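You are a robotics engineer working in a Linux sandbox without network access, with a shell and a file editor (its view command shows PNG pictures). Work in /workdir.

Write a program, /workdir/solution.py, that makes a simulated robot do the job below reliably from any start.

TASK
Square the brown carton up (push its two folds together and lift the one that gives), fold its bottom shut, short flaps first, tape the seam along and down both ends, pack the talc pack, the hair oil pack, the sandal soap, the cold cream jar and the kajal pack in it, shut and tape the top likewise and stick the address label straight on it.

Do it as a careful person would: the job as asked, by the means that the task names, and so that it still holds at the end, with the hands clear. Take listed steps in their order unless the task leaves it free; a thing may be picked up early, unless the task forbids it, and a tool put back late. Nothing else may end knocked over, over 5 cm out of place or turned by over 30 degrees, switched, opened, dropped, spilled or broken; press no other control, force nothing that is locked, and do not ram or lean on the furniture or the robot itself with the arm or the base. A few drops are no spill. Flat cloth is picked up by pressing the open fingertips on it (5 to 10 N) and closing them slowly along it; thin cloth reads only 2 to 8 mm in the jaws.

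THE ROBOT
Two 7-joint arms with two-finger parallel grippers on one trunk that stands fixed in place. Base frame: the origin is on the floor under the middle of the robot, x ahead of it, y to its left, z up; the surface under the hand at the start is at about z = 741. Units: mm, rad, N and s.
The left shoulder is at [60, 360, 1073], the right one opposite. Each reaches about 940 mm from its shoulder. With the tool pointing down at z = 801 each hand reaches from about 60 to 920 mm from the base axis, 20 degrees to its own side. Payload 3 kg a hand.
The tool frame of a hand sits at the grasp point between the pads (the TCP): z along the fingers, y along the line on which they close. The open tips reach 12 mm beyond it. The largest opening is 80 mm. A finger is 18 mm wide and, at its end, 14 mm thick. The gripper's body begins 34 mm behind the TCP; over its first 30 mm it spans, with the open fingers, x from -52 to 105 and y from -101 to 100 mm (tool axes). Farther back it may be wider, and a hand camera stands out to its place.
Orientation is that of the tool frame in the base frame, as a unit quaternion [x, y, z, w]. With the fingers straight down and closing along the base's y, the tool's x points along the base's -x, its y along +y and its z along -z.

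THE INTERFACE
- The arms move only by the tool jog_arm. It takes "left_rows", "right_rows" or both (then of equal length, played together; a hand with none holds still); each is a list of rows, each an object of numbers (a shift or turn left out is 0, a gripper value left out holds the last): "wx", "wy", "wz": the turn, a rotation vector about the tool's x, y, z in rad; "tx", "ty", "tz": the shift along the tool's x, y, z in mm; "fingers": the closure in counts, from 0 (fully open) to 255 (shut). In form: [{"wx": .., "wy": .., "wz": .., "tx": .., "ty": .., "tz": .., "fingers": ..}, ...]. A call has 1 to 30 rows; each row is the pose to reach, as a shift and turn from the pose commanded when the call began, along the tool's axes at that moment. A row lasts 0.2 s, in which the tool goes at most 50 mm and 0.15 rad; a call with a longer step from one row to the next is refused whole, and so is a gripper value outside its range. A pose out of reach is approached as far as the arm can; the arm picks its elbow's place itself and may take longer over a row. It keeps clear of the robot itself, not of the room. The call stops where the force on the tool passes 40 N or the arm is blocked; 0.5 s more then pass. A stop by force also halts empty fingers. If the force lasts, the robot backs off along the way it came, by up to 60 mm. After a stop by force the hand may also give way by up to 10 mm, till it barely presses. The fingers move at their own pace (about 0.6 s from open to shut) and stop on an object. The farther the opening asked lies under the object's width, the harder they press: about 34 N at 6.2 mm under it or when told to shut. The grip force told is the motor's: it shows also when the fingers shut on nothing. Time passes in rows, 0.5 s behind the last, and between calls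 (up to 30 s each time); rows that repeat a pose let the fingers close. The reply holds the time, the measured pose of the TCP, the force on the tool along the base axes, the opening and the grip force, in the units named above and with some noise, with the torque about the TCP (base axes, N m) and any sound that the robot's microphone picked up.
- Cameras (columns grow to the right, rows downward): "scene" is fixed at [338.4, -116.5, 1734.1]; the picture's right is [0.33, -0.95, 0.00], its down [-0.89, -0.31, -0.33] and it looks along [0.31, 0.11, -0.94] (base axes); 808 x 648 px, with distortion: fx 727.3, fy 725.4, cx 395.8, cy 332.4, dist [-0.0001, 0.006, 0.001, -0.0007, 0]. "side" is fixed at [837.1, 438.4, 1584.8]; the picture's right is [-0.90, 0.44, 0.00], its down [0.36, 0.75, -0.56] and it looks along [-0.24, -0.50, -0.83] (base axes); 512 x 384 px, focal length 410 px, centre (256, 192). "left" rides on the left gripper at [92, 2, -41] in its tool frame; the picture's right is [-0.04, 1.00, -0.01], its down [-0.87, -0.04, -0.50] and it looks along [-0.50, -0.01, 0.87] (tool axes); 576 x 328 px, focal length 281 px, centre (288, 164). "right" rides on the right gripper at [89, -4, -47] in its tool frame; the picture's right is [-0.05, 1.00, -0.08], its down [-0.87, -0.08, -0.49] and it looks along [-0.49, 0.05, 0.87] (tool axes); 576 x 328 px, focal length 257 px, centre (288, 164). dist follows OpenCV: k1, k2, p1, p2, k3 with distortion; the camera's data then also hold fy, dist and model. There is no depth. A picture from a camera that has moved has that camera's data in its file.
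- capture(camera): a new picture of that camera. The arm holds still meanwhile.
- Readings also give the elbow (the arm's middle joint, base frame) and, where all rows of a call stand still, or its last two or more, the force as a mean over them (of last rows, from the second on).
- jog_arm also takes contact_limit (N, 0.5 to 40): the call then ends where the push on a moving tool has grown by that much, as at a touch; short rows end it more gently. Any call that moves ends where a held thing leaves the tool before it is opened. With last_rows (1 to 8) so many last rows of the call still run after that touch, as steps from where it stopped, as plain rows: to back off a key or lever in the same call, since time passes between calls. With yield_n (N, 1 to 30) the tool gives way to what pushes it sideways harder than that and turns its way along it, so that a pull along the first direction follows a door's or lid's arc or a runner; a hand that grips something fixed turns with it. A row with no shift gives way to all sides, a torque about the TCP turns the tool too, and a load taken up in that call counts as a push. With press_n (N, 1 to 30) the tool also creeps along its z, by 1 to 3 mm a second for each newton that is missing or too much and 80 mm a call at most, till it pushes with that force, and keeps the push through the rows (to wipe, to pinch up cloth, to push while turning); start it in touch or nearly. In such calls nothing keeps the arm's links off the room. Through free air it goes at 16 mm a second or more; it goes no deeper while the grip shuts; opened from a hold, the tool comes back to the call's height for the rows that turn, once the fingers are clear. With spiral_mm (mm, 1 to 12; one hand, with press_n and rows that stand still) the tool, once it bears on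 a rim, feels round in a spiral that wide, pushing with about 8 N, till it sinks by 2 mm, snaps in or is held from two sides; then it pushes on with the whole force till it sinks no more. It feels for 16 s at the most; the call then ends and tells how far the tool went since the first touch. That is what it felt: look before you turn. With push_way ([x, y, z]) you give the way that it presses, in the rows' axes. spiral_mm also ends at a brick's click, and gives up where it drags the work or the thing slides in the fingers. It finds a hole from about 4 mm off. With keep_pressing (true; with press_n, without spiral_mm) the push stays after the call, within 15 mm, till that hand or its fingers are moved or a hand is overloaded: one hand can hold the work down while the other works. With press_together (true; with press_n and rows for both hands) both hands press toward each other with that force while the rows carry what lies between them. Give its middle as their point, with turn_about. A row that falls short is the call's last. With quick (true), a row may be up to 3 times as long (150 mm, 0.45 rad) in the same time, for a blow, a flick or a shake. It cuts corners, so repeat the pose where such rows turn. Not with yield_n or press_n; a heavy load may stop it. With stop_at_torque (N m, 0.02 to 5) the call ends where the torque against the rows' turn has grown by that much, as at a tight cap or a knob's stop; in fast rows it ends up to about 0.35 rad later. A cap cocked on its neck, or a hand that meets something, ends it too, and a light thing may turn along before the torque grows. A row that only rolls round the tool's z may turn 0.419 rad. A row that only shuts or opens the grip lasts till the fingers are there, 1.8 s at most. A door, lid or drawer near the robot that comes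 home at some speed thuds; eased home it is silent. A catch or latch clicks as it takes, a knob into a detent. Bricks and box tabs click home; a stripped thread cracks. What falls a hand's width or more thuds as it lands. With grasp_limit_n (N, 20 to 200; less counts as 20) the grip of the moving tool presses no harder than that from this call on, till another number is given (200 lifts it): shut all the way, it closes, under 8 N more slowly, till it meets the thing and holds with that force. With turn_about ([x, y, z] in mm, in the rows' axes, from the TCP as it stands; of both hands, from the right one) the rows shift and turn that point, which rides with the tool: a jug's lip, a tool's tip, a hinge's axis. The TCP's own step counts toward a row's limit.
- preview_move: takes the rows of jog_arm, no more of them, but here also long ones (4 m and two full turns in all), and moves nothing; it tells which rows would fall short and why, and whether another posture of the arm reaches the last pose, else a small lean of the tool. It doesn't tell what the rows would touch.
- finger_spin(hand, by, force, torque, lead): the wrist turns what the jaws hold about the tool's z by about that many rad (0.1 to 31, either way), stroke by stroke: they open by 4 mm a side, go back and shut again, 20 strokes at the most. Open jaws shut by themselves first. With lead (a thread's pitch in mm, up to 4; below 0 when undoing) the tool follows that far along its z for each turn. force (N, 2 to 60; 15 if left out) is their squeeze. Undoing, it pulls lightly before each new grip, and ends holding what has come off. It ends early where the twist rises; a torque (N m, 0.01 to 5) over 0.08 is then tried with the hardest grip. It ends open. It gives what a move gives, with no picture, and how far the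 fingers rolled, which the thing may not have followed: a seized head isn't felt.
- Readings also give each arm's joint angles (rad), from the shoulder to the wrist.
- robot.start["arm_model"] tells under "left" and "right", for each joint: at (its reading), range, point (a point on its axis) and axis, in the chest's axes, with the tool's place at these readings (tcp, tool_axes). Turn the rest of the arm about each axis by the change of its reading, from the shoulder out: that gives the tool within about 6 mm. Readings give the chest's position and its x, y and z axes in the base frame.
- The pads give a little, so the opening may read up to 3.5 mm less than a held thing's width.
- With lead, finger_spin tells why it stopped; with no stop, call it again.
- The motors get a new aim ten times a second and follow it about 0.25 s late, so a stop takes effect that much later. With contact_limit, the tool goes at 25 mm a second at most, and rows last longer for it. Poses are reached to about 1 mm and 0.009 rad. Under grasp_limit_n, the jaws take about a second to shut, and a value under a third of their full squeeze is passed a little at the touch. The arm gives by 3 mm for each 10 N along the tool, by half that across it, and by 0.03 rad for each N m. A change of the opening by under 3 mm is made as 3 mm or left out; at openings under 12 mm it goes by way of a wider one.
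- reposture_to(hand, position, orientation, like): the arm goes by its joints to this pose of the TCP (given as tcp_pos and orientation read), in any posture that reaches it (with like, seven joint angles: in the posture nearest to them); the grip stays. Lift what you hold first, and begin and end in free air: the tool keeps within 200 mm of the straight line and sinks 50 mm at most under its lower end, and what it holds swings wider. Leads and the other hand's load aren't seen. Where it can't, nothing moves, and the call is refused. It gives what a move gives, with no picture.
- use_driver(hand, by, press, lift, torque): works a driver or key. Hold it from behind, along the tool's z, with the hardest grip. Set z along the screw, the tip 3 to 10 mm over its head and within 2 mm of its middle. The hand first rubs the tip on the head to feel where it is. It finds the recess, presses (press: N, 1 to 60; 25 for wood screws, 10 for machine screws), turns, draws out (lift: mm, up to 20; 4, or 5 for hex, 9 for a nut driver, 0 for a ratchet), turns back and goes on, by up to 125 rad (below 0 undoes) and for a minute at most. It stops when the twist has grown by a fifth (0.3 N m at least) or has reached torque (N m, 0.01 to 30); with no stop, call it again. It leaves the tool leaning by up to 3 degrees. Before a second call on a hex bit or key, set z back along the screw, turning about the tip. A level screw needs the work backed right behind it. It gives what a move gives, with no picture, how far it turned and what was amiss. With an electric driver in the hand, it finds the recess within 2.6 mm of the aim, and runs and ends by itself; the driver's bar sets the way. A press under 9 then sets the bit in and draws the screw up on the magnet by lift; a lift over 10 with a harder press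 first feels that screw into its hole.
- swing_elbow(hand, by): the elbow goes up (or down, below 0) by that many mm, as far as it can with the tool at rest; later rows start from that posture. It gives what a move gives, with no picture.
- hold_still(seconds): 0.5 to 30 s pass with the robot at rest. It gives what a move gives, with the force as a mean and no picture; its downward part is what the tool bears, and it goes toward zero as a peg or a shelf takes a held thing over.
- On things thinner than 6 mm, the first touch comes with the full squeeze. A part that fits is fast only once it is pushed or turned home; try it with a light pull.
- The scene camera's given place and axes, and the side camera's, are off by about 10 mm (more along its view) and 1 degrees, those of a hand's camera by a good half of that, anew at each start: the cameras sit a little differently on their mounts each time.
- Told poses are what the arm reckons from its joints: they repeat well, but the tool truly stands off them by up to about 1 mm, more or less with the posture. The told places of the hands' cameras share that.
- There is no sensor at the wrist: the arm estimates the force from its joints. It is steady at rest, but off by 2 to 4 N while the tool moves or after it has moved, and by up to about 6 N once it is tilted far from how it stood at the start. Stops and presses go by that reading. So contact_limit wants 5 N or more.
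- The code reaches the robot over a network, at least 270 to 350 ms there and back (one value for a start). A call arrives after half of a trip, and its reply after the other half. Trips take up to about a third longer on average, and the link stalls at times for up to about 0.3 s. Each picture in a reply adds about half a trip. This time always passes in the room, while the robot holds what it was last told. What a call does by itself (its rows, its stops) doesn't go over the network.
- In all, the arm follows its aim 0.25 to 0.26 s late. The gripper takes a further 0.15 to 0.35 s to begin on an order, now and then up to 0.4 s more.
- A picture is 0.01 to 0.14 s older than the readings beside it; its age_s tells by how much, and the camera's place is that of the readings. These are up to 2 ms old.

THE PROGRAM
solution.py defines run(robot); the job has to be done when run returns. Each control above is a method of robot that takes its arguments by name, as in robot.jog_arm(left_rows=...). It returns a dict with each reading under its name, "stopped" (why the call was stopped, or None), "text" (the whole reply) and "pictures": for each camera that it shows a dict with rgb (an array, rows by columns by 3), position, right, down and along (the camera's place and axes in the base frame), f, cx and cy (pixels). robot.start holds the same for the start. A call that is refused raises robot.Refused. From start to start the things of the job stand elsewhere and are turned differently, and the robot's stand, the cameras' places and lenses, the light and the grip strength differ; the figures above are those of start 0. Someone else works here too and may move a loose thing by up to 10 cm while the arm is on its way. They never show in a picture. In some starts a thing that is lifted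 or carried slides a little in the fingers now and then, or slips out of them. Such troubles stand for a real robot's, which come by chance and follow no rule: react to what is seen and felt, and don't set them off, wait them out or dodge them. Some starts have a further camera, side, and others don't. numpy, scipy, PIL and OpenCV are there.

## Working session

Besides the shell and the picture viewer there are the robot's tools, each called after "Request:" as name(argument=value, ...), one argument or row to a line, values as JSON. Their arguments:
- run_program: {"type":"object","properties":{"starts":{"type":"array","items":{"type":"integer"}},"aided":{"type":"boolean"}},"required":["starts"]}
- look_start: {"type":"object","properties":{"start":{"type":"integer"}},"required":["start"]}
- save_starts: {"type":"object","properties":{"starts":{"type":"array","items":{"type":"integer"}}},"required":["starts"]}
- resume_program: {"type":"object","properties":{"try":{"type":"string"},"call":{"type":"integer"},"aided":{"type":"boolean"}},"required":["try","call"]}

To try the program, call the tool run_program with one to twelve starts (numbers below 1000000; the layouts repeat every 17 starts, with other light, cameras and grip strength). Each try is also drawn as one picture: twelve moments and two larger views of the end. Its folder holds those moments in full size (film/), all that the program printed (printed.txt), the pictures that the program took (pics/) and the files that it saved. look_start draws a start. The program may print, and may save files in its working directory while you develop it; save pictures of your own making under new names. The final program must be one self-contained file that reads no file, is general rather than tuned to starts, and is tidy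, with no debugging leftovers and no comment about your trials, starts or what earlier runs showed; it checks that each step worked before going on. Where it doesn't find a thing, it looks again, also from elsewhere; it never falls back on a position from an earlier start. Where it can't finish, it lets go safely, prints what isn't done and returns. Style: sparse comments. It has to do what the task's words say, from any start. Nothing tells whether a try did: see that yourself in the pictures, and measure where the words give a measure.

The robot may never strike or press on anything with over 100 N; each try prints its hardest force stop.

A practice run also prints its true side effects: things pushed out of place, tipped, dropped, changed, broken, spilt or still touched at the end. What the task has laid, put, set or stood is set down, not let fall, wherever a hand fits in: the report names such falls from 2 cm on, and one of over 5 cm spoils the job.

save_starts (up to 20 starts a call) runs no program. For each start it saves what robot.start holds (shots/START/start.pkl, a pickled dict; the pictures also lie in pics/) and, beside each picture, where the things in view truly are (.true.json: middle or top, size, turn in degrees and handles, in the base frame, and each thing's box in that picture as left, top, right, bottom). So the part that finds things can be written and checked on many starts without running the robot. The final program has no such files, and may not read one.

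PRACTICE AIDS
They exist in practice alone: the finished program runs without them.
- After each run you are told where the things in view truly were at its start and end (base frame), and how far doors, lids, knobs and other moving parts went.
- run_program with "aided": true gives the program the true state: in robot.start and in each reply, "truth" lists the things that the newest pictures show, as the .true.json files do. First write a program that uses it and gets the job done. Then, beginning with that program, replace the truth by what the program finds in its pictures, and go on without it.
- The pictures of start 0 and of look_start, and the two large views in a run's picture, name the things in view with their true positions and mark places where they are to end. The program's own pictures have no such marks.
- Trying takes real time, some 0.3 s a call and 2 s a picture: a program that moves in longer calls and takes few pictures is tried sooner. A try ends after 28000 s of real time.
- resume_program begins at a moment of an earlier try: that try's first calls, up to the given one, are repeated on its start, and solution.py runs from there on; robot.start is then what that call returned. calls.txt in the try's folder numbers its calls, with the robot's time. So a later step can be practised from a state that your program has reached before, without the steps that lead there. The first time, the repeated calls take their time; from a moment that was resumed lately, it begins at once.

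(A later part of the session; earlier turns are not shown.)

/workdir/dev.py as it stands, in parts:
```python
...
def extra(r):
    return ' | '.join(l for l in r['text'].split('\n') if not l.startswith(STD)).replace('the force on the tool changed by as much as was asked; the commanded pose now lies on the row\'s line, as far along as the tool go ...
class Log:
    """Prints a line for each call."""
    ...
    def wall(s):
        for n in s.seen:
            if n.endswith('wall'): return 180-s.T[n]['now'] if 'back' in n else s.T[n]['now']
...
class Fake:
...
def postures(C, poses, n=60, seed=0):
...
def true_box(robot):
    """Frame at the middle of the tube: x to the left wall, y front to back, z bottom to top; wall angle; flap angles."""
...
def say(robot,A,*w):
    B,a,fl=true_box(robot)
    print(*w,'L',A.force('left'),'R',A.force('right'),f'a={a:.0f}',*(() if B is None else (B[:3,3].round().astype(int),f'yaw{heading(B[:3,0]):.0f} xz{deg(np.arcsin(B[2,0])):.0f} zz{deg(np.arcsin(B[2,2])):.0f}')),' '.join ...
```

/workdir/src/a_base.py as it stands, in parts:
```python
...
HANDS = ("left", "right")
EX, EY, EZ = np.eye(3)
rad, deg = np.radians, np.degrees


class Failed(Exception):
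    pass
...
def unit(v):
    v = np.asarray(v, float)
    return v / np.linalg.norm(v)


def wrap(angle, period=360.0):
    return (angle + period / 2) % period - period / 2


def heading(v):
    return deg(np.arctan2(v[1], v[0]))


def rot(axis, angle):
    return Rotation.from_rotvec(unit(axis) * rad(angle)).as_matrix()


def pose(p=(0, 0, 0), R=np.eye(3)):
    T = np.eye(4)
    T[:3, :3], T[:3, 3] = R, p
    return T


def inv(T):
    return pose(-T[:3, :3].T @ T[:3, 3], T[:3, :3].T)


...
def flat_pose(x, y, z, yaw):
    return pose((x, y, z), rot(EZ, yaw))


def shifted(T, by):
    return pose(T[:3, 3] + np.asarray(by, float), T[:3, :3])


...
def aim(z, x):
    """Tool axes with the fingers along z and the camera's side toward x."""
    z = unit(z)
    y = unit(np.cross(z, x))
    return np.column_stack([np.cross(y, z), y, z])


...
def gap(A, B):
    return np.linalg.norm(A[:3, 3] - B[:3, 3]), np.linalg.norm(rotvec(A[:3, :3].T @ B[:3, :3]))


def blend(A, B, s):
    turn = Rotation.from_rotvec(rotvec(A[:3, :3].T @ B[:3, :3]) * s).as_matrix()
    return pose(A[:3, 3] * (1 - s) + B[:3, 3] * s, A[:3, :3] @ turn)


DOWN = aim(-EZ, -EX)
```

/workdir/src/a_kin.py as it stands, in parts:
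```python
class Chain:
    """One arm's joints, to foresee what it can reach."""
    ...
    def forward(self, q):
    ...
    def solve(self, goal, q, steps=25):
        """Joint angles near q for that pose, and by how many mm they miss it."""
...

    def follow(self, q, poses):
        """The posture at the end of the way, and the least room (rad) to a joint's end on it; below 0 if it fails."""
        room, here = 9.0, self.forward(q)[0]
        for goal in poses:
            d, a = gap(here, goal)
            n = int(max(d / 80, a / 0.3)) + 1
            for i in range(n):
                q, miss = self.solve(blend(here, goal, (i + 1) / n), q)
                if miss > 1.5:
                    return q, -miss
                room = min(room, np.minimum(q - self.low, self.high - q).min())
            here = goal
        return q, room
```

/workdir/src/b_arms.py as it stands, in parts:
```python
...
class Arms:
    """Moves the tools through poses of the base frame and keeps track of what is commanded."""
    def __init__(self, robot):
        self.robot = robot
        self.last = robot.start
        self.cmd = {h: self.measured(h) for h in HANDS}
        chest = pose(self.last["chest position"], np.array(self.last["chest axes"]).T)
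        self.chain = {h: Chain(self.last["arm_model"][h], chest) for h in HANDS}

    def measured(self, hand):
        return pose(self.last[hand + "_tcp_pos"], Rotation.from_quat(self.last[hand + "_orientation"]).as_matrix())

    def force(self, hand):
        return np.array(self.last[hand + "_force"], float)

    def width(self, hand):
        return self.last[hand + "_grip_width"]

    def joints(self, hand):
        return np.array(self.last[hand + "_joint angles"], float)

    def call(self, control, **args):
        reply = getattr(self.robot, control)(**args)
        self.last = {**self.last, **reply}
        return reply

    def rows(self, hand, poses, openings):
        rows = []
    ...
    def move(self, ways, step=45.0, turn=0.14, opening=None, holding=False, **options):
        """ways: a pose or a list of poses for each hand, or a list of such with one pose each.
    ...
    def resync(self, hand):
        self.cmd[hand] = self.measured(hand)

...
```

```bash
cd /workdir; cat > /tmp/t.py <<'EOF'
import sys; sys.path.insert(0,'/workdir')
from dev import *
np.set_printoptions(precision=2)
A=Arms(Fake(13))
def best(h,poses):
    o=[o for o in postures(A.chain[h],poses,14) if min(o[3][2],o[4][2])>1000]
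    return f'{o[0][0]:.2f}' if o and o[0][0]>=0 else ' -  '
zt=735
for w in (35,45,55,70):
  for lean in (25,40,55):
    row=[]
    for X,Y,top in ((630,-324,174),(675,-283,174),(630,-324,100),(675,-283,100)):
        K=flat_pose(X,Y,zt+top,w); H=pose((50,0,2), rot(EY,-lean)@aim(-EZ,EX))
        def gun(y,z,th):
            x = -np.cos(rad(th))*EY - np.sin(rad(th))*EZ; n=-EX
            return K@pose((0,y,z),np.column_stack([x,np.cross(n,x),n]))@pose((-234,32,0))@H
        row.append(' '.join([best('right',[gun(-136,-50,t),gun(-126,0,t)]) for t in (110,120)]+[best('right',[gun(126,0,t),gun(126,-50,t)]) for t in (45,30)]+[best('right',[gun(-136,-50,110),gun(-114,12,100),gun(114,12,60),gun(126,-50,42)])]))
    print(w,lean,' | '.join(row))
EOF
time python /tmp/t.py
```

```text
35 25 1.23 1.08 0.18 0.28 0.01 | 1.11 0.97 0.09 0.31 0.02 | 1.13 1.01 0.03 0.22  -   | 1.06 0.93 0.02 0.23  -  
35 40 1.15 0.97 0.41 0.37 0.43 | 1.05 0.85 0.55 0.54 0.41 | 1.13 0.95 0.27 0.37 0.08 | 1.02 0.83 0.44 0.54 0.00
35 55 1.01 0.77 0.43 0.43 0.42 | 0.87 0.60 0.61 0.62 0.61 | 1.05 0.81 0.45 0.45 0.43 | 0.91 0.63 0.62 0.64 0.61
45 25 1.05 0.87 0.03  -    -   | 0.90 0.73 0.04 0.00 0.00 | 1.02 0.82  -    -    -   | 0.88 0.68  -    -    -  
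45 40 0.95 0.71 0.28 0.22 0.29 | 0.81 0.50 0.42 0.40 0.24 | 0.94 0.71 0.20 0.21 0.02 | 0.81 0.50 0.15 0.37 0.04
45 55 0.78 0.39 0.35 0.41 0.35 | 0.56  -   0.49 0.47 0.49 | 0.83 0.45 0.39 0.33 0.34 | 0.62  -   0.51 0.45 0.49
55 25 0.84 0.59 0.09  -   0.08 | 0.67 0.33 0.16  -   0.10 | 0.81 0.56 0.02  -   0.02 | 0.64 0.29 0.03  -    -  
55 40 0.71 0.28 0.17 0.06 0.14 | 0.46  -   0.28 0.14 0.13 | 0.73 0.31 0.02 0.02  -   | 0.50  -   0.06 0.05 0.00
55 55 0.47  -   0.29 0.22 0.26 |  -    -   0.45 0.35  -   | 0.55  -   0.25 0.13 0.17 | 0.12  -   0.38 0.30 0.12
70 25 0.42  -   0.25 0.07 0.01 |  -    -   0.33 0.16  -   | 0.41  -   0.24 0.10  -   |  -    -   0.29 0.16  -  
70 40 0.05  -   0.17  -    -   |  -    -   0.27 0.01  -   | 0.18  -   0.12  -    -   |  -    -   0.14 0.00  -  
70 55  -    -   0.17  -    -   |  -    -   0.28 0.08  -   |  -    -   0.10  -    -   |  -    -   0.22  -    -  
real	0m26.727s
user	0m26.725s
sys	0m0.056s
```

```bash
cd /workdir; cat > /tmp/t.py <<'EOF'
import sys; sys.path.insert(0,'/workdir')
from dev import *
np.set_printoptions(precision=2)
A=Arms(Fake(13))
def best(h,poses):
    o=[o for o in postures(A.chain[h],poses,20) if min(o[3][2],o[4][2])>930]
    return f'{o[0][0]:.2f}' if o and o[0][0]>=0 else ' -  '
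zt=735
for w in (25,32,40):
  for gx,lean,t1,t2 in ((-5,40,(125,135),(30,15)),(50,27,(120,135),(40,20))):
    row=[]
    for X,Y,top in ((630,-324,174),(675,-283,174),(630,-324,100),(675,-283,100)):
        K=flat_pose(X,Y,zt+top,w); H=pose((gx,0,5), rot(EY,-lean)@aim(-EZ,EX))
        def gun(y,z,th):
            x = -np.cos(rad(th))*EY - np.sin(rad(th))*EZ; n=-EX
            return K@pose((0,y,z),np.column_stack([x,np.cross(n,x),n]))@pose((-234,32,0))@H
        d=rot(EZ,50)@EX; z=-d*np.cos(rad(35))-EZ*np.sin(rad(35))
        row.append(' '.join([best('right',[gun(-136,-50,t),gun(-126,0,t)]) for t in t1]+[best('right',[gun(126,0,t),gun(126,-50,t)]) for t in t2]+[best('right',[gun(-136,-50,t1[0]),gun(-114,12,100),gun(114,12,60),gun(126,-50,t2[0])]),best('left',[K@pose((60,70,8),aim(z,EX))])]))
    print(w,gx,' | '.join(row))
EOF
time python /tmp/t.py
```

```text
25 -5 1.00 0.80 0.58 0.64 0.48 0.48 | 0.91 0.71 0.78 0.84 0.54 0.34 | 1.01 0.80 0.58 0.67 0.23 0.40 | 0.93 0.70 0.76 0.82 0.30 0.23
25 50 1.17 1.09 0.42 0.47 0.15 0.48 | 1.19 1.02 0.45 0.61 0.09 0.34 | 1.14 0.95 0.27 0.49 0.04 0.40 | 1.08 0.89 0.42 0.54 0.01 0.23
32 -5 0.79 0.54 0.45 0.46 0.43 0.68 | 0.68 0.35 0.64 0.66 0.47 0.59 | 0.82 0.53 0.43 0.50 0.32 0.59 | 0.69 0.34 0.61 0.67 0.37 0.50
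32 50 1.14 0.93 0.32 0.34 0.03 0.68 | 1.03 0.82 0.38 0.51 0.05 0.59 | 1.05 0.84 0.11 0.35  -   0.59 | 0.98 0.76 0.27 0.42 0.00 0.50
40 -5 0.50  -   0.37 0.33 0.37 0.79 | 0.22  -   0.46 0.45 0.21 0.75 | 0.51  -   0.29 0.33 0.17 0.65 | 0.27  -   0.45 0.49 0.11 0.66
40 50 0.98 0.71 0.13 0.20 0.00 0.79 | 0.85 0.55 0.11 0.30 0.00 0.75 | 0.94 0.63 0.00 0.20  -   0.65 | 0.80 0.48 0.04 0.25  -   0.66
real	0m19.173s
user	0m19.336s
sys	0m0.024s
```

```bash
cd /workdir; python - <<'EOF'
import re
s=open('src/a_kin.py').read()
s=s[:s.index('    def follow')]+'''    def follow(self, q, poses):
        """The posture at the end of the way, and the least room on it; below 0 if the way fails."""
        room, here = 9.0, self.forward(q)[0]
        for goal in poses:
            d, a = gap(here, goal)
            n = int(max(d / 80, a / 0.3)) + 1
            for i in range(n):
                q, miss = self.solve(blend(here, goal, (i + 1) / n), q)
                if miss > 1.5:
                    return q, -miss
                elbow = self.forward(q)[1][3] - self.shoulder
                room = min(room, np.minimum(q - self.low, self.high - q).min(), (elbow[2] + 90) / 300)
            here = goal
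        return q, room

    def posture(self, poses, near):
        """A posture at the first pose, with the elbow up, from which the others are best followed; and its room."""
        toward = rad(heading(poses[0][:3, 3] - 200 * poses[0][:3, 2] - self.shoulder))
        side = np.sign(self.shoulder[1])
        seeds = [near] + [np.array([toward + side * swing, 0.5, -side * swing, 1.7, q5, 0.9, q7])
                          for swing in (0.0, 0.7) for q5 in (-1.3, 0.0, 1.3) for q7 in (-2.4, 0.8)]
        best = (-np.inf, near, -9.0)
        for seed in seeds:
            q, miss = self.solve(poses[0], seed, 50)
            if miss < 1.0:
                room = self.follow(q, poses)[1]
                score = min(room, 0.5) - 0.02 * np.abs(q - near).sum()
                if score > best[0]:
                    best = (score, q, room)
        return best[1:]
'''
open('src/a_kin.py','w').write(s)
s=open('src/b_arms.py').read()
s=s.replace('''        self.chain = {h: Chain(self.last["arm_model"][h], chest) for h in HANDS}
''','''        self.chain = {h: Chain(self.last["arm_model"][h], chest) for h in HANDS}
        self.high = TABLE + 310
''')
s+='''
    def go(self, ways, **options):
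        why = self.move(ways, **options)
        if why:
            raise Failed("a move was stopped: " + why)

    def reposture(self, hand, goal, q, depth=0):
        try:
            reply = self.call("reposture_to", hand=hand, position=goal[:3, 3].tolist(), like=q.tolist(),
                              orientation=Rotation.from_matrix(goal[:3, :3]).as_quat().tolist())
        except self.robot.Refused as refusal:
            if depth > 2:
                raise Failed(f"the {hand} arm finds no way: {refusal}")
            chain, half = self.chain[hand], (self.joints(hand) + q) / 2
            middle = pose((self.cmd[hand][:3, 3] + goal[:3, 3]) / 2 + 40 * EZ, chain.forward(half)[0][:3, :3])
            half = chain.solve(middle, half, 40)[0]
            self.reposture(hand, chain.forward(half)[0], half, depth + 1)
            return self.reposture(hand, goal, q, depth + 1)
        self.cmd[hand] = goal
        if reply["stopped"]:
            self.resync(hand)
            raise Failed("a move was stopped: " + reply["stopped"])

    def above(self, hand, T):
        inward = unit((self.chain[hand].shoulder - T[:3, 3]) * (1, 1, 0))
        rise = max(self.high - T[2, 3], 0.0)
        return shifted(T, rise * (EZ + 0.12 * inward))

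    def bring(self, hand, way, opening=None, **options):
        """Takes the hand over everything to above the way's start, in a posture that can follow the way."""
        chain, goal = self.chain[hand], self.above(hand, way[0])
        if self.cmd[hand][2, 3] < self.high - 1:
            self.go({hand: self.above(hand, self.cmd[hand])}, **options)
        room = chain.follow(self.joints(hand), [goal] + way)[1]
        q, best = chain.posture([goal] + way, self.joints(hand)) if room < 0.3 else (None, room)
        if max(room, best) < 0:
            raise Failed(f"the {hand} hand can't reach {way[0][:3, 3].round()}")
        if room < 0 or room < best - 0.1:
            self.reposture(hand, goal, q)
        self.go({hand: goal}, opening=opening, **options)

    def bring_both(self, ways, opening):
        for hand in HANDS:
            self.bring(hand, [w[hand] for w in ways], opening)
        self.go(ways[0], step=35)

    def rest(self, hand):
        side = 1 if hand == "left" else -1
        self.bring(hand, [pose((430, side * 520, self.high + 20), DOWN)])
'''
open('src/b_arms.py','w').write(s)
s=open('src/a_base.py').read()
s=s.replace('''rad, deg = np.radians, np.degrees
''','''rad, deg = np.radians, np.degrees
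SIDES = tuple(zip(HANDS, (1, -1)))
TABLE = 741.0
''')
s=s.replace('''def wrap(''','''def sin(angle):
    return np.sin(rad(angle))


def cos(angle):
    return np.cos(rad(angle))


def wrap(''')
open('src/a_base.py','w').write(s)
EOF
cat > src/e_carton.py <<'EOF'


# ---------------------------------------------------------------- the carton
# A carton's frame lies on the table under its middle, y along its length. Lying, its opening faces along x.

END, SIDE, FLAP = 114.0, 79.0, 76.0
UPRIGHT, INVERTED = 100.0, 174.0


def fences(K, half, z, tilt, roll=0.0, x=0.0):
    """Both hands with their open fingertips against two opposite walls; tilt is from level, for each or both."""
    return {h: K @ pose((x, 0, z), rot(EY, roll)) @ pose((0, s * half, 0), rot(EX, s * t) @ aim(-s * EY, EZ))
            @ pose((-7, 0, -12)) for (h, s), t in zip(SIDES, np.broadcast_to(tilt, 2))}


def flap_axes(outward, angle):
    """Along a flap from its crease, and out of its outer face; 0 is upright, 90 shut."""
    return EZ * cos(angle) - outward * sin(angle), outward * cos(angle) + EZ * sin(angle)


def tip_reach(R, normal):
    return 9 * abs(normal @ R[:, 0]) + 7 * abs(normal @ R[:, 1])


class Carton:
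    def __init__(self, arms, eyes):
        self.arms, self.eyes = arms, eyes
        self.K = None

    def drag(self, goal):
        arms = self.arms
        for attempt in range(7):
            F = self.eyes.flat()
            off = inv(goal) @ F
            if np.linalg.norm(off[:2, 3]) < 12 + 2 * attempt and abs(heading(off[:, 0])) < 4 + attempt:
                return F
            hold = pose((-20, 0, 25), DOWN)
            arms.bring("right", [F @ hold, goal @ hold], 80)
            arms.go({"right": shifted(F @ hold, 12 * EZ)}, step=30)
            arms.move({"right": shifted(F @ hold, -10 * EZ)}, step=3, contact_limit=5)
            arms.move({"right": goal @ inv(F) @ arms.cmd["right"]}, step=8, turn=0.03, press_n=7)
        raise Failed("the flat carton doesn't slide to where both hands reach it")

    def square(self, F, goal):
        """Pushes the folds together, lifts the right one and leans the walls past square, so that they stay up."""
        arms = self.arms

        def left(F, y, z, lean):
            return F @ pose((0, y, z), rot(EX, -lean) @ aim(-EZ, EY)) @ pose((9, 0, -12))

        def right(F, y, z, lean):
            return F @ pose((0, y, z), rot(EX, lean) @ DOWN) @ pose((0, 30, -12))

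        def rising(a):
            push = np.interp(a, (6, 9, 13, 20, 30, 40, 60), (11, 9, 7, 5, 4, 3, 0))
            s = np.interp(a, (25, 68), (0, 1))
            G = blend(F, goal, s)
            up = 150 - np.interp(a, (40, 80), (0, 23))
            return {"left": left(G, 185 - push + 3 * s, 2 + 6 * s, 4 + 22 * s),
                    "right": right(G, -35 - up * cos(a) - 4 * s + push, 5 + up * sin(a), np.interp(a, (10, 60), (14, 30)))}

        def leaning(a, up):
            return right(goal, -39 - 150 * cos(a), 150 * sin(a) - 22 + up, 30)

        ready = [{"left": left(F, 194, z + 2, 4), "right": right(F, -194, z + 10.2, 14)} for z in (20, 0)]
        arms.bring_both(ready + [rising(80)], 60)
        arms.go(ready[1], step=3)
        arms.go([rising(a) for a in (2, 3, 4, 6, 9, 13)], step=1.5)
        arms.go([rising(a) for a in range(20, 81, 5)], step=5)
        arms.go({"right": leaning(86, 6)}, step=4)
        if not arms.move({"right": leaning(86, -10)}, step=2, contact_limit=5):
            raise Failed("the carton's walls didn't rise")
        up = arms.cmd["right"][2, 3] - leaning(86, 0)[2, 3] - 2
        arms.go({"right": leaning(86, up)})
        arms.go({"left": [left(goal, 200, 60, 26), left(goal, 380, 290, 26)]})
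        arms.go({"right": [leaning(a, up) for a in (*range(90, 131, 5), *range(125, 84, -5))]}, step=8)
        arms.go({"right": [shifted(leaning(85, 8), -70 * goal[:3, 1]), shifted(leaning(85, 90), -120 * goal[:3, 1])]}, step=10)

    def stand(self, K, goal):
        """Rolls the lying carton onto its top flaps."""
        arms = self.arms
        lying = lambda half, z: fences(K, half, z, 12, -45, -4)
        standing = lambda half, z: fences(goal, half, z, 12, 45, 26)
        arms.bring_both([lying(END + 30, 200), lying(END, 105), standing(END, 128)], 64)
        arms.go(lying(END + 25, 105), step=30)
        arms.go(lying(END - 4, 105), step=4)
        arms.go(lying(END - 4, 180), step=10)
        arms.go([fences(blend(K, goal, s), END - 4, 180, 12, 90 * s - 45, 30 * s - 4) for s in np.linspace(0, 1, 19)], turn=0.03)
        arms.go([standing(END - 4, 140), standing(END - 4, 128)], step=6)
        arms.go([standing(END + 8, 128), standing(END + 40, 150)], step=6)
        self.K = goal

    def shut(self, top, flared):
        """At each end one finger folds and holds the short flap while the other, closing, draws a long flap over it."""
        arms, K = self.arms, self.K @ pose((0, 0, top - 2))

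        def hands(short, side, x, long=None, r=50, out=0, up=0):
            poses = {}
            for h, s in SIDES:
                roll, span = (20 if x > 38 else 30), 94
                for _ in range(4):
                    R = rot(EY, -side * roll) @ rot(EX, s * 22) @ aim(-s * EY, EZ)
                    along, face = flap_axes(s * EY, short)
                    tip = (side * x, s * (END - 2 + out), up - 4) + 26 * along \
                        + face * (2 + tip_reach(R, face) - np.clip(short / 5, 0, 4))
                    if long is not None:
                        along, face = flap_axes(side * EX, long)
                        v = (side * (SIDE - 2), tip[1], 0) + r * along + face * (2 + tip_reach(R, face)) - tip
                        roll, span = deg(np.arctan2(v[2], side * v[0])), min(94, np.linalg.norm(v))
                poses[h] = K @ pose(tip + R[:, 1] * np.sign(R[0, 1]) * side * span / 2, R) @ pose((0, 0, -12))
            return poses, span - 14

        def through(steps, **options):
            arms.go([p for p, _ in steps], opening=[o for _, o in steps], **options)

        strokes = [(40, -36, 24, 44)] * flared + [(15, -3, 54, 50), (-10, 15, 99, 54)]
        first, start = strokes[0][0], -42 if flared else -7
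        arms.bring_both([hands(start, -1, first, out=25)[0], hands(105, -1, 15, 54)[0], hands(105, 1, 15, 54)[0]], 80)
        through([hands(f, -1, first) for f in range(start, 106, 7)], step=6)
        for k, (side, (x, g0, g1, r)) in enumerate((side, stroke) for side in (-1, 1) for stroke in strokes):
            if k:
                through([hands(80, side, x + 22, out=45, up=10), hands(80, side, x + 22, up=10),
                         hands(80, side, x, g0, r, up=10), hands(105, side, x, g0, r)], step=8)
            back = g1 - 63 if g1 > 90 else g0
            through([hands(105, side, x + (g - g0) / 12, g, r) for g in range(g0, g1 + 1, 3)], step=2.5)
            through([hands(105, side, x + (g - g0) / 12, g, r) for g in range(g1, back, -6)], step=5)
            through([hands(80, side, x, back, r, up=8), hands(80, side, x, back, r, out=45, up=8)], step=10)
        straddle = lambda y, z: fences(K, y, z, 22)
        arms.go([straddle(140, 105), straddle(68, 105)], opening=80, step=15)
        angles = (30, 45, 60, 75, 90)
        arms.go([straddle(68, 60 * cos(g) + 17) for g in angles], opening=[min(80, 158 - 120 * sin(g)) for g in angles], step=5)
        arms.go([straddle(68, 95), straddle(END + 30, 95)], step=12)

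    def slide(self, goal, top, tilts):
        """Slides the carton between both hands; this also centres it along its length."""
        arms, K = self.arms, self.K
        arms.bring_both([fences(K, END + 22, top + 60, tilts), fences(goal, END + 20, top - 20, tilts)], 80)
        arms.go(fences(K, END + 22, top - 20, tilts), step=25)
        arms.go(fences(K, END - 3, top - 20, tilts), step=4)
        arms.go([fences(blend(K, goal, s), END - 3, top - 20, tilts) for s in np.linspace(0, 1, 16)], step=8)
        arms.go(fences(goal, END + 8, top - 20, tilts), step=3)
        arms.go(fences(goal, END + 20, top + 90, tilts), step=30)
        self.K = goal

    def turn_over(self):
        """Half a turn between both hands, on the long walls."""
        arms, K = self.arms, self.K @ flat_pose(0, 0, 0, -90)

        def hands(half, z, roll):
            tilt = cos(roll) * (18 if abs(roll) > 90 else 26)
            edge = 7 * np.sign(tilt)
            return {h: K @ pose((0, 0, z), rot(EY, roll)) @ pose((0, s * half, edge), rot(EX, s * tilt) @ aim(-s * EY, EZ))
                    @ pose((-edge, 0, -12)) for h, s in SIDES}

        low, held = 108, SIDE - 5
        turning = [hands(held, 205, roll) for roll in range(-180, 1, 5)]
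        arms.bring_both([hands(SIDE + 22, 200, -180)] + turning[::6] + [hands(SIDE + 22, INVERTED - low, 0)], 80)
        arms.go(hands(SIDE + 22, low, -180), step=25)
        arms.go(hands(held, low, -180), step=4)
        arms.go(turning, step=12, turn=0.045)
        arms.go(hands(held, INVERTED - low + 12, 0), step=12)
        arms.go(hands(held, INVERTED - low, 0), step=3)
        arms.go(hands(SIDE + 8, INVERTED - low, 0), step=3)
        arms.go(hands(SIDE + 40, 220, 0), step=30)

    def spread(self, K, half, goal):
        """Hooks two opposite flaps from inside, takes the carton to goal by them and bends them outward."""
        arms = self.arms

        def hands(K, angle, up=0):
            poses = {}
            for (h, s), tilt in zip(SIDES, (62, 82)):
                R = rot(EX, s * tilt) @ aim(-s * EY, EZ)
                along, face = flap_axes(s * EY, angle)
                behind = 20 * max(sin(90 - tilt + angle), 0)
                tip = (0, s * (half - 2), UPRIGHT - 4 + up) + 56 * along - face * (2 + tip_reach(R, face) + behind)
                poses[h] = K @ pose(tip, R) @ pose((0, 0, -12))
            return poses

        arms.bring_both([hands(K, 8, 60), hands(K, -20), hands(goal, -62)], 80)
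        arms.go(hands(K, 8), step=15)
        arms.go([hands(blend(K, goal, s), -22) for s in np.linspace(0, 1, 20)], step=8)
        arms.go([hands(goal, -f) for f in (*range(26, 63, 6), *range(56, 15, -8))], step=6)
        arms.go(hands(goal, -16, 80), step=20)
EOF
cat > src/f_tape.py <<'EOF'


# ---------------------------------------------------------------- the tape gun
# Its frame lies in the middle of the handle, x toward the head, z up as it lies.

HANDLE_Z = 29.0
ROLLER = pose((234, -32, 0))
TAPING_GRIP = pose((-5, 0, 4), rot(EY, -40) @ aim(-EZ, EX))


class Gun:
    def __init__(self, arms, eyes):
        self.arms, self.eyes = arms, eyes
        self.G = self.home = None

    def take(self, grip, then):
        arms = self.arms
        self.G = G = self.eyes.gun(self.G)
        arms.bring("right", [G @ grip] + then, 50)
        arms.go({"right": shifted(G @ grip, 45 * EZ)})
        arms.go({"right": G @ grip}, step=5, contact_limit=12)
        if not 17 < arms.grip("right", 0, grasp_limit_n=200) < 27:
            raise Failed("the tape gun's handle isn't in the jaws")

    def lay(self, grip, goal):
        arms = self.arms
        arms.go({"right": shifted(goal @ grip, 22 * EZ)}, step=22, turn=0.08)
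        arms.move({"right": goal @ grip}, step=4, contact_limit=9)
        arms.grip("right", 55)
        arms.go({"right": shifted(goal @ grip, 70 * EZ)}, step=25)
        self.G = goal

    def shift(self, goal):
        grip = pose((45, 0, -3), rot(EX, -8) @ aim(-EZ, -EX))
        self.take(grip, [goal @ grip])
        self.arms.go({"right": shifted(self.G @ grip, 22 * EZ)}, step=10)
        self.lay(grip, goal)

    def tape(self, K):
        """One strip: up the right end, along the seam and down the left end. K lies on the carton's top."""
        arms, park = self.arms, self.G

        def roller(y, z, angle):
            x = -cos(angle) * EY - sin(angle) * EZ
            return K @ pose((0, y, z), np.column_stack([x, np.cross(-EX, x), -EX])) @ inv(ROLLER) @ TAPING_GRIP

        def straddle(z):
            return K @ pose((0, 70, z), rot(EX, 35) @ aim(-EY, EZ)) @ pose((9, 0, -12))

        def anchor(z):
            return K @ pose((62, 55, z), rot(EZ, -40) @ rot(EX, 38) @ aim(-EY, EX)) @ pose((0, 0, -12))

        rips = 0

        def roll(*places):
            nonlocal rips
            arms.heard = []
            arms.go({"right": [roller(*p) for p in places]}, step=6, turn=0.06)
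            rips += arms.heard.count("rip")

        def stick(place, stations, depth, deepest, more):
            """Rolls from station to station, pressing deeper wherever no tape is heard to come off."""
            for station in stations:
                before = rips
                roll(place(station, depth))
                while rips == before and depth < deepest:
                    depth += more
                    roll(place(station, depth))
                print("   tape", round(station), depth, rips, arms.force("right").round(), (inv(K) @ arms.measured("right") @ inv(TAPING_GRIP) @ ROLLER)[:3, 3])
            return depth

        stroke = [roller(-150, -50, 130), roller(-END, 12, 105), roller(END, 12, 55), roller(126, -50, 28)]
        self.take(TAPING_GRIP, [])
        arms.bring("left", [straddle(0), anchor(0)], 80)
        arms.go({"left": straddle(75)})
        arms.go({"left": straddle(-16)}, step=6)
        arms.bring("right", [roller(-160, 60, 130)] + stroke, step=25, turn=0.08)
        arms.go({"right": stroke[0]}, step=20)
        depth = stick(lambda z, d: (-126 + d, z, 130), (-50, -29, -9), 2, 12, 1.5)
        roll((-126 + depth, -2, 125), (-123, 7, 118), (-120, 11, 113), (-END, 14, 110))
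        top = lambda y, d: (y, 12 - d, np.interp(y, (-100, 0, 100), (102, 95, 60)))
        stations = np.linspace(-102, 102, 11)
        depth = stick(top, stations[:4], 0, 8, 0.8)
        arms.go({"left": [straddle(25), anchor(40)]}, opening=0, step=20)
        arms.go({"left": anchor(-3)}, step=5)
        print("   anchor", arms.force("left"))
        stick(top, stations[4:], depth, 8, 0.8)
        roll((END, 13, 50), (122, 10, 42), (126, 3, 35))
        depth = stick(lambda z, d: (126 - d, z, 28), (-10, -30, -50), 2, 12, 1.5)
        for angle in (45, 52, 58, 64):
            roll((126 - depth + max(angle - 52, 0) * 0.4, -58, angle)); print("   cut", angle, arms.heard, arms.force("right"))
        arms.go({"right": [roller(150, -50, 55), roller(170, 70, 60)]}, step=12); print("   away", arms.heard)
        arms.go({"right": roller(-160, 70, 120)}, step=25, turn=0.08); print("   away", arms.heard)
        arms.go({"left": anchor(60)}, step=15)
        arms.bring("right", [park @ TAPING_GRIP], step=25, turn=0.08)
        self.lay(TAPING_GRIP, park)
EOF
python - <<'EOF'
s=open('/workdir/src/b_arms.py').read()
s=s.replace('''        self.last = {**self.last, **reply}
''','''        self.last = {**self.last, **reply}
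        for sounds in re.findall(r"heard: (.*)", reply["text"]):
            self.heard += re.findall(r"\\w+", sounds)
''').replace('''        self.high = TABLE + 310
''','''        self.high = TABLE + 310
        self.heard = []
''')
open('/workdir/src/b_arms.py','w').write(s)
EOF
cat >> dev.py <<'EOF'

class TrueEyes:
    """Stands in for the vision while the moves are worked out."""
    def __init__(s, arms): s.arms=arms; s.r=arms.robot; s.table=s.r.T['brown carton']['foot_top_z'][0] if 'brown carton' in s.r.T else None
    def flat(s):
        A=s.arms
        if A.cmd['right'][2,3]<900: A.go({'right':shifted(A.cmd['right'],(0,0,230))})
        A.call('capture',camera='right')
        if 'brown carton' not in s.r.seen: A.call('capture',camera='side')
        t=s.r.T['brown carton']; F=flat_pose(*t['centre'][:2],s.table,t['yaw']+90)@pose((0,-75,0)); print('flat',F[:2,3],round(heading(F[:,0]))); return F
    def gun(s,near):
        A=s.arms
        A.bring('right',[pose((660,-600,s.table+320),DOWN)] if near is None else [pose((min(near[0,3],700),near[1,3],s.table+320),DOWN)]); A.call('capture',camera='right')
        t=s.r.T['red tape gun']; print('gun',t['handles'][0],t['yaw']); return flat_pose(*t['handles'][0],t['yaw'])
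    def box(s,near,*w):
        s.arms.call('capture',camera='scene'); say(s.r,s.arms,*w,f'[{s.r.n}]'); B=true_box(s.r)[0]
        K=flat_pose(*B[:2,3],s.table,heading(near[:,0])+wrap(heading(B[:,0])-heading(near[:,1]),180)); o=inv(near)@K
        print('     off',o[:2,3],round(heading(o[:,0]),1)); return K
EOF
cat > solution.py <<'EOF'
import sys; sys.path.insert(0,'/workdir')
from dev import *
def run(robot):
    robot = Log(robot, 2); A = Arms(robot); E=TrueEyes(A); C=Carton(A,E); G=Gun(A,E)
    W=flat_pose(665,-290,E.table,8)
    try:
        A.rest('left')
        G.G=E.gun(None)
        G.shift(flat_pose(W[0,3]+50,W[1,3]-410,E.table+29,5))
        F=C.drag(W@pose((0,-40,0)))
        goal=W@pose((0,-120,0))
        print('dragged',robot.n)
        C.square(F,goal)
        K=E.box(goal@pose((0,105,0)),'squared')
        C.stand(K,W); C.K=E.box(W,'stands')
        C.shut(INVERTED,False); C.K=E.box(C.K,'shut')
        C.slide(W@flat_pose(0,0,0,26),INVERTED,55); E.box(C.K,'slid')
        G.tape(C.K@pose((0,0,INVERTED))); E.box(C.K,'taped')
    except Failed as e: print('FAILED',robot.n,e,extra(A.last))
EOF
```

```text
(no output)
```

Request:
run_program(
  starts=[13],
  aided=true,
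)

```text
start 13: the program ran to its end; ended at 86 s after 39 calls; force stops 1, the hardest at 40 N; side effects: the hand isn't clear of parcel; picture: runs/041_start13/film.png
truly, at the start (base frame, mm): brown carton middle [754.0, -189.0, 735.0], turned -78.0 degrees; talc pack middle [846.0, -1.0, 747.0], turned -8.0 degrees; brown carton inside top [713.0, -198.0, 811.0], turned -78.0 degrees; hair oil pack middle [584.0, 14.0, 750.0], turned 125.0 degrees; sandal soap middle [597.0, 115.0, 746.0], turned 62.0 degrees; cold cream jar middle [683.0, 210.0, 751.0], turned -65.0 degrees; kajal pack middle [746.0, -17.0, 742.0], turned -84.0 degrees; address label middle [827.0, 122.0, 808.0], turned -84.0 degrees; brown carton front bottom flap middle [670.0, -207.0, 735.0], turned to 0.0 degrees (shut 90.0, open 0.0); brown carton left bottom flap middle [666.0, -172.0, 741.0], turned to 0.0 degrees (shut 90.0, open 0.0); brown carton back bottom flap middle [701.0, -353.0, 744.0], turned to 0.0 degrees (shut 90.0, open 0.0); brown carton right bottom flap middle [712.0, -387.0, 737.0], turned to -0.0 degrees (shut 90.0, open 0.0); label feeder middle [853.0, 125.0, 770.0], turned -84.0 degrees; brown carton left wall middle [747.0, -155.0, 741.0], turned to 2.0 degrees (shut 90.0, open 0.0); brown carton back wall middle [785.0, -336.0, 744.0], turned to 178.0 degrees (shut 90.0, open 0.0); brown carton left top flap middle [828.0, -138.0, 741.0], turned to 0.0 degrees (shut 90.0, open 0.0)
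truly, at the end (base frame, mm): brown carton middle [669.0, -280.0, 735.0], turned -83.0 degrees; talc pack middle [846.0, -1.0, 747.0], turned -8.0 degrees; brown carton inside top [628.0, -285.0, 811.0], turned -83.0 degrees; hair oil pack middle [584.0, 14.0, 750.0], turned 125.0 degrees; sandal soap middle [597.0, 115.0, 746.0], turned 62.0 degrees; cold cream jar middle [683.0, 210.0, 751.0], turned -65.0 degrees; kajal pack middle [746.0, -17.0, 742.0], turned -84.0 degrees; address label middle [827.0, 122.0, 808.0], turned -84.0 degrees; brown carton left wall middle [665.0, -245.0, 741.0], turned to 2.0 degrees (shut 90.0, open 0.0); brown carton left bottom flap middle [584.0, -254.0, 741.0], turned to 0.2 degrees (shut 90.0, open 0.0); brown carton left top flap middle [747.0, -235.0, 741.0], turned to 0.0 degrees (shut 90.0, open 0.0); brown carton back wall middle [687.0, -429.0, 744.0], turned to 178.0 degrees (shut 90.0, open 0.0); brown carton front bottom flap middle [584.0, -290.0, 735.0], turned to 0.2 degrees (shut 90.0, open 0.0); brown carton front top flap middle [755.0, -270.0, 735.0], turned to 0.4 degrees (shut 90.0, open 0.0); brown carton back bottom flap middle [601.0, -439.0, 744.0], turned to 0.2 degrees (shut 90.0, open 0.0); brown carton back top flap middle [772.0, -419.0, 744.0], turned to 0.1 degrees (shut 90.0, open 0.0)
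truly, parts that move: brown carton front bottom flap turns from 90 (shut) to 0 (open) degrees: 0 at the start, 0 to 0.2 on the way, 0.2 at the end; brown carton left bottom flap turns from 90 (shut) to 0 (open) degrees: 0 at the start, 0 to 0.4 on the way, 0.2 at the end; brown carton back bottom flap turns from 90 (shut) to 0 (open) degrees: 0 at the start, 0 to 0.4 on the way, 0.2 at the end; brown carton right bottom flap turns from 90 (shut) to 0 (open) degrees: -0 at the start, -0 to -0 on the way, -0 at the end; brown carton left wall turns from 90 (shut) to 0 (open) degrees: 2 at the start, 2 to 2 on the way, 2 at the end; brown carton back wall turns from 90 (shut) to 0 (open) degrees: 178 at the start, 178 to 178 on the way, 178 at the end; brown carton left top flap turns from 90 (shut) to 0 (open) degrees: 0 at the start, 0 to 0 on the way, 0 at the end; brown carton front top flap turns from 90 (shut) to 0 (open) degrees: 0 at the start, 0 to 0.4 on the way, 0.4 at the end
gun [804.0, -709.0, 762.0] 63.0
gun [804.0, -709.0, 762.0] 63.0
flat [ 769.6 -262.4] 12
flat [ 705.2 -321.8] 4
flat [ 674.1 -329.4] 7
dragged 31
FAILED 39 a move was stopped: stopped in row 20 (left hand): the force on the tool passed its limit at 40 N (the readings are from after the stop); the commanded pose is now the measured one stopped in row 20 (left hand): the force on the tool passed its limit at 40 N (the readings are from after the stop); the commanded pose is now the measured one
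```

```bash
cd /workdir; grep -v '^  \[' runs/010_start13/printed.txt | cut -c1-150 | head -9; cat > solution.py <<'EOF'
import sys; sys.path.insert(0,'/workdir')
from dev import *
def run(robot):
    robot = Log(robot, 2); A = Arms(robot)
    F=flat_pose(674.1,-329.4,733,7)
    left=lambda y,z,lean: F @ pose((0, y, z), rot(EX, -lean) @ aim(-EZ, EY)) @ pose((9, 0, -12))
    right=lambda y,z,lean: F @ pose((0, y, z), rot(EX, lean) @ DOWN) @ pose((0, 30, -12))
    def rep(*a): print(*a,A.force('left').round(),A.force('right').round(),robot.wall(),robot.T['brown carton back wall']['centre'][1:],(inv(F)@A.measured('left')@pose((-9,0,12)))[1:3,3], (inv(F)@A.measured('right')@pose((0,-30,12)))[1:3,3],A.width('right'))
    rep()
    for d in (0,3,6,8,10,12,14):
        if A.move({'left':left(185-d,2,4),'right':right(-185+d,10.2,14)},step=1.5): break
        rep(d)
        if abs(A.force('right')[1])>22: break
    for z in (12,14,16,18,21,24):
        if A.move({'right':right(-185+d,z,14)},step=1.5): break
        rep('z',z)
    A.call('capture',camera='side');A.call('capture',camera='right')
EOF
```

```text
2 0 [-0.8  1.9 -0.5] [ 1.1 -2.3  1.6] 2.0 0 [  0.6 184.9   2.4] [  -0.1 -184.4    9.8]
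2 11 [-4.3 22.7  5.8] [  2.8 -23.8   1.4] 2.6 0 [  2.5 183.    2. ] [  -0.7 -185.6   11.7]
3 11 [-3.9 22.4  5.7] [  3.2 -23.5   1.9] 3.9 0 [  2.7 182.9   2. ] [  -0.6 -185.6   15. ]
4 11 [-2.9 22.   5.4] [  2.8 -23.1   2. ] 4.9 0 [  2.8 182.9   2. ] [  -0.6 -185.5   17.5]
6 11 [-3.3 22.   5.2] [  3.3 -23.    2.3] 6.8 0 [  2.9 182.9   1.9] [  -0.3 -185.    22.7]
9 9 [-2.  18.2  4.4] [  2.7 -19.    2.6] 10.0 0 [  2.6 183.1   1.9] [  -0.3 -183.6   31.2]
13 7 [ 0.2 14.6  2.9] [  2.7 -15.6   1.5] 13.6 0 [  1.7 183.8   1.9] [  -0.  -181.1   40.2]
20 5 [ 0.7 11.2  2.1] [  2.3 -11.2   0.7] 20.8 0 [  1.3 184.2   1.8] [  -0.2 -175.7   58.2]
30 4 [1.4 7.8 1.1] [ 1.5 -9.2  1.9] 30.8 0 [  1.3 184.    1.9] [   0.1 -164.8   81.5]
```

Request:
resume_program(
  try="041_start13",
  call=38,
  aided=true,
)

```text
start 13: the program ran to its end; ended at 98 s after 11 calls; force stops 0; side effects: parcel is still touched; parcel right is still touched; parcel left is still touched; picture: runs/042_start13/film.png
truly, at the start (base frame, mm): brown carton middle [754.0, -189.0, 735.0], turned -78.0 degrees; talc pack middle [846.0, -1.0, 747.0], turned -8.0 degrees; brown carton inside top [713.0, -198.0, 811.0], turned -78.0 degrees; hair oil pack middle [584.0, 14.0, 750.0], turned 125.0 degrees; sandal soap middle [597.0, 115.0, 746.0], turned 62.0 degrees; cold cream jar middle [683.0, 210.0, 751.0], turned -65.0 degrees; kajal pack middle [746.0, -17.0, 742.0], turned -84.0 degrees; address label middle [827.0, 122.0, 808.0], turned -84.0 degrees; brown carton front bottom flap middle [670.0, -207.0, 735.0], turned to 0.0 degrees (shut 90.0, open 0.0); brown carton left bottom flap middle [666.0, -172.0, 741.0], turned to 0.0 degrees (shut 90.0, open 0.0);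 brown carton back bottom flap middle [701.0, -353.0, 744.0], turned to 0.0 degrees (shut 90.0, open 0.0); brown carton right bottom flap middle [712.0, -387.0, 737.0], turned to -0.0 degrees (shut 90.0, open 0.0); label feeder middle [853.0, 125.0, 770.0], turned -84.0 degrees; brown carton left wall middle [747.0, -155.0, 741.0], turned to 2.0 degrees (shut 90.0, open 0.0); brown carton back wall middle [785.0, -336.0, 744.0], turned to 178.0 degrees (shut 90.0, open 0.0); brown carton left top flap middle [828.0, -138.0, 741.0], turned to 0.0 degrees (shut 90.0, open 0.0)
truly, at the end (base frame, mm): brown carton middle [667.0, -255.0, 740.0], turned -83.0 degrees; talc pack middle [846.0, -1.0, 747.0], turned -8.0 degrees; brown carton inside top [625.0, -257.0, 817.0], turned -83.0 degrees; hair oil pack middle [584.0, 14.0, 750.0], turned 125.0 degrees; sandal soap middle [597.0, 115.0, 746.0], turned 62.0 degrees; cold cream jar middle [683.0, 210.0, 751.0], turned -65.0 degrees; kajal pack middle [746.0, -17.0, 742.0], turned -84.0 degrees; address label middle [827.0, 122.0, 808.0], turned -84.0 degrees; brown carton left wall middle [662.0, -220.0, 745.0], turned to 2.0 degrees (shut 90.0, open 0.0); brown carton back wall middle [685.0, -403.0, 757.0], turned to 178.0 degrees (shut 90.0, open 0.0); brown carton left bottom flap middle [581.0, -230.0, 745.0], turned to 0.3 degrees (shut 90.0, open 0.0); brown carton left top flap middle [744.0, -210.0, 745.0], turned to 0.0 degrees (shut 90.0, open 0.0); brown carton back bottom flap middle [600.0, -414.0, 756.0], turned to 0.4 degrees (shut 90.0, open 0.0); brown carton back top flap middle [771.0, -393.0, 757.0], turned to 0.0 degrees (shut 90.0, open 0.0); brown carton front bottom flap middle [581.0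, -266.0, 740.0], turned to 0.0 degrees (shut 90.0, open 0.0); brown carton front top flap middle [753.0, -245.0, 740.0], turned to 0.0 degrees (shut 90.0, open 0.0)
truly, parts that move: brown carton front bottom flap turns from 90 (shut) to 0 (open) degrees: 0 at the start, 0 to 0 on the way, 0 at the end; brown carton left bottom flap turns from 90 (shut) to 0 (open) degrees: 0 at the start, 0 to 0.4 on the way, 0.3 at the end; brown carton back bottom flap turns from 90 (shut) to 0 (open) degrees: 0 at the start, 0 to 0.4 on the way, 0.4 at the end; brown carton right bottom flap turns from 90 (shut) to 0 (open) degrees: -0 at the start, -0 to -0 on the way, -0 at the end; brown carton left wall turns from 90 (shut) to 0 (open) degrees: 2 at the start, 2 to 2 on the way, 2 at the end; brown carton back wall turns from 90 (shut) to 0 (open) degrees: 178 at the start, 178 to 178 on the way, 178 at the end; brown carton left top flap turns from 90 (shut) to 0 (open) degrees: 0 at the start, 0 to 0 on the way, 0 at the end; brown carton front top flap turns from 90 (shut) to 0 (open) degrees: 0 at the start, 0 to 0 on the way, 0 at the end
[-2. 14.  2.] [  3. -17.   2.] 2.0 [-404.0, 765.0] [183.    1.7] [-183.6   36.8] 62.0
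0 [ 0. 13.  2.] [  3. -15.   1.] 2.0 [-402.0, 746.0] [185.3   2. ] [-182.9    9.1] 62.0
3 [-3. 20.  5.] [  3. -19.   1.] 2.0 [-403.0, 747.0] [184.6   1.8] [-183.    10.7] 62.4
6 [-5. 26.  6.] [  4. -25.   1.] 2.0 [-404.0, 747.0] [183.6   2. ] [-183.2   11.5] 63.6
z 12 [-5. 25.  5.] [  4. -25.   1.] 2.0 [-404.0, 748.0] [183.6   2. ] [-183.    12.9] 63.6
z 14 [-4. 26.  5.] [  4. -26.   2.] 2.0 [-404.0, 750.0] [183.6   2. ] [-183.3   14.9] 63.6
z 16 [-4. 25.  5.] [  4. -26.   2.] 2.0 [-404.0, 751.0] [183.6   2. ] [-183.   17.] 63.6
z 18 [-5. 26.  6.] [  4. -25.   1.] 2.0 [-404.0, 752.0] [183.5   2. ] [-183.3   18.7] 63.4
z 21 [-5. 26.  6.] [  4. -24.   2.] 2.0 [-404.0, 755.0] [183.5   2. ] [-183.1   22.6] 63.2
z 24 [-4. 25.  5.] [  4. -25.   2.] 2.0 [-403.0, 757.0] [183.4   2. ] [-183.    24.9] 63.2
```

```bash
cd /workdir; cat > solution.py <<'EOF'
import sys; sys.path.insert(0,'/workdir')
from dev import *
def run(robot):
    robot = Log(robot, 2); A = Arms(robot)
    F=flat_pose(674.1,-329.4,733,7)
    left=lambda y,z,lean: F @ pose((0, y, z), rot(EX, -lean) @ aim(-EZ, EY)) @ pose((9, 0, -12))
    right=lambda y,z,lean: F @ pose((0, y, z), rot(EX, lean) @ DOWN) @ pose((0, 30, -12))
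    for zl,zr in ((3.5,8),(3.5,6),(2,8),(5,8),(7,8),(3.5,10),(3.5,3),(9,6)):
        A.go({'left':left(190,zl,4),'right':right(-190,zr,14)},step=2)
        o=[]
        for d,up in ((2,0),(4,2),(6,3),(8,4),(10,4),(12,4)):
            if A.move({'left':left(185-d,zl,4),'right':right(-185+d,zr+up,14)},step=1.5): break
            o.append(f"{A.force('left')[1]:.0f}N:{robot.wall():.1f}")
            if robot.wall()>2.8: break
        print(zl,zr,*o)
        A.go({'left':left(183,zl,4),'right':right(-183,zr,14)},step=2)
        A.go({'left':left(190,zl,4),'right':right(-190,zr,14)},step=2)
EOF
```

```text
(no output)
```

Request:
resume_program(
  try="041_start13",
  call=37,
  aided=true,
)

```text
start 13: the program ran to its end; ended at 181 s after 67 calls; force stops 1, the hardest at 40 N; side effects: the hand isn't clear of parcel; picture: runs/043_start13/film.png
truly, at the start (base frame, mm): brown carton middle [754.0, -189.0, 735.0], turned -78.0 degrees; talc pack middle [846.0, -1.0, 747.0], turned -8.0 degrees; brown carton inside top [713.0, -198.0, 811.0], turned -78.0 degrees; hair oil pack middle [584.0, 14.0, 750.0], turned 125.0 degrees; sandal soap middle [597.0, 115.0, 746.0], turned 62.0 degrees; cold cream jar middle [683.0, 210.0, 751.0], turned -65.0 degrees; kajal pack middle [746.0, -17.0, 742.0], turned -84.0 degrees; address label middle [827.0, 122.0, 808.0], turned -84.0 degrees; brown carton front bottom flap middle [670.0, -207.0, 735.0], turned to 0.0 degrees (shut 90.0, open 0.0); brown carton left bottom flap middle [666.0, -172.0, 741.0], turned to 0.0 degrees (shut 90.0, open 0.0); brown carton back bottom flap middle [701.0, -353.0, 744.0], turned to 0.0 degrees (shut 90.0, open 0.0); brown carton right bottom flap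 middle [712.0, -387.0, 737.0], turned to -0.0 degrees (shut 90.0, open 0.0); label feeder middle [853.0, 125.0, 770.0], turned -84.0 degrees; brown carton left wall middle [747.0, -155.0, 741.0], turned to 2.0 degrees (shut 90.0, open 0.0); brown carton back wall middle [785.0, -336.0, 744.0], turned to 178.0 degrees (shut 90.0, open 0.0); brown carton left top flap middle [828.0, -138.0, 741.0], turned to 0.0 degrees (shut 90.0, open 0.0)
truly, at the end (base frame, mm): brown carton middle [664.0, -230.0, 735.0], turned -83.0 degrees; talc pack middle [846.0, -1.0, 747.0], turned -8.0 degrees; brown carton inside top [622.0, -235.0, 811.0], turned -83.0 degrees; hair oil pack middle [584.0, 14.0, 750.0], turned 125.0 degrees; sandal soap middle [597.0, 115.0, 746.0], turned 62.0 degrees; cold cream jar middle [683.0, 210.0, 751.0], turned -65.0 degrees; kajal pack middle [746.0, -17.0, 742.0], turned -84.0 degrees; address label middle [827.0, 122.0, 808.0], turned -84.0 degrees; brown carton left wall middle [659.0, -195.0, 741.0], turned to 2.0 degrees (shut 90.0, open 0.0); brown carton right wall middle [688.0, -414.0, 737.0], turned to 2.0 degrees (shut 90.0, open 0.0); brown carton left bottom flap middle [577.0, -206.0, 741.0], turned to 0.2 degrees (shut 90.0, open 0.0); brown carton left top flap middle [741.0, -184.0, 741.0], turned to 0.0 degrees (shut 90.0, open 0.0); brown carton right bottom flap middle [606.0, -424.0, 737.0], turned to -0.0 degrees (shut 90.0, open 0.0); brown carton back wall middle [683.0, -378.0, 744.0], turned to 178.0 degrees (shut 90.0, open 0.0); brown carton front bottom flap middle [578.0, -241.0, 735.0], turned to 0.1 degrees (shut 90.0, open 0.0); brown carton front top flap middle [749.0, -219.0, 735.0], turned to 0.1 degrees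 (shut 90.0, open 0.0)
truly, parts that move: brown carton front bottom flap turns from 90 (shut) to 0 (open) degrees: 0 at the start, 0 to 0.1 on the way, 0.1 at the end; brown carton left bottom flap turns from 90 (shut) to 0 (open) degrees: 0 at the start, 0 to 0.4 on the way, 0.2 at the end; brown carton back bottom flap turns from 90 (shut) to 0 (open) degrees: 0 at the start, 0 to 0.4 on the way, 0.4 at the end; brown carton right bottom flap turns from 90 (shut) to 0 (open) degrees: -0 at the start, -0 to -0 on the way, -0 at the end; brown carton left wall turns from 90 (shut) to 0 (open) degrees: 2 at the start, 2 to 5 on the way, 2 at the end; brown carton back wall turns from 90 (shut) to 0 (open) degrees: 178 at the start, 175 to 178 on the way, 178 at the end; brown carton left top flap turns from 90 (shut) to 0 (open) degrees: 0 at the start, 0 to 0 on the way, 0 at the end; brown carton front top flap turns from 90 (shut) to 0 (open) degrees: 0 at the start, 0 to 0.1 on the way, 0.1 at the end
3.5 8 18N:2.0 23N:2.0 25N:2.0 30N:2.0 34N:5.0
3.5 6 19N:2.0 22N:2.0 28N:2.0 30N:2.0 35N:2.0
2 8 7N:2.0 11N:2.0 16N:3.3
5 8 6N:2.0 11N:2.0 15N:2.1 19N:2.1 23N:4.4
7 8 3N:2.0 4N:2.0 4N:2.0 5N:2.1 4N:2.1 4N:2.1
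3.5 10 6N:2.0 3N:2.0 4N:2.0 5N:2.0 4N:2.0 5N:2.0
3.5 3 3N:2.0 4N:2.0 5N:2.0 5N:2.0 5N:2.0 8N:2.0
9 6 1N:2.0 0N:2.0 -0N:2.0 0N:2.0 0N:2.0 0N:2.0
```

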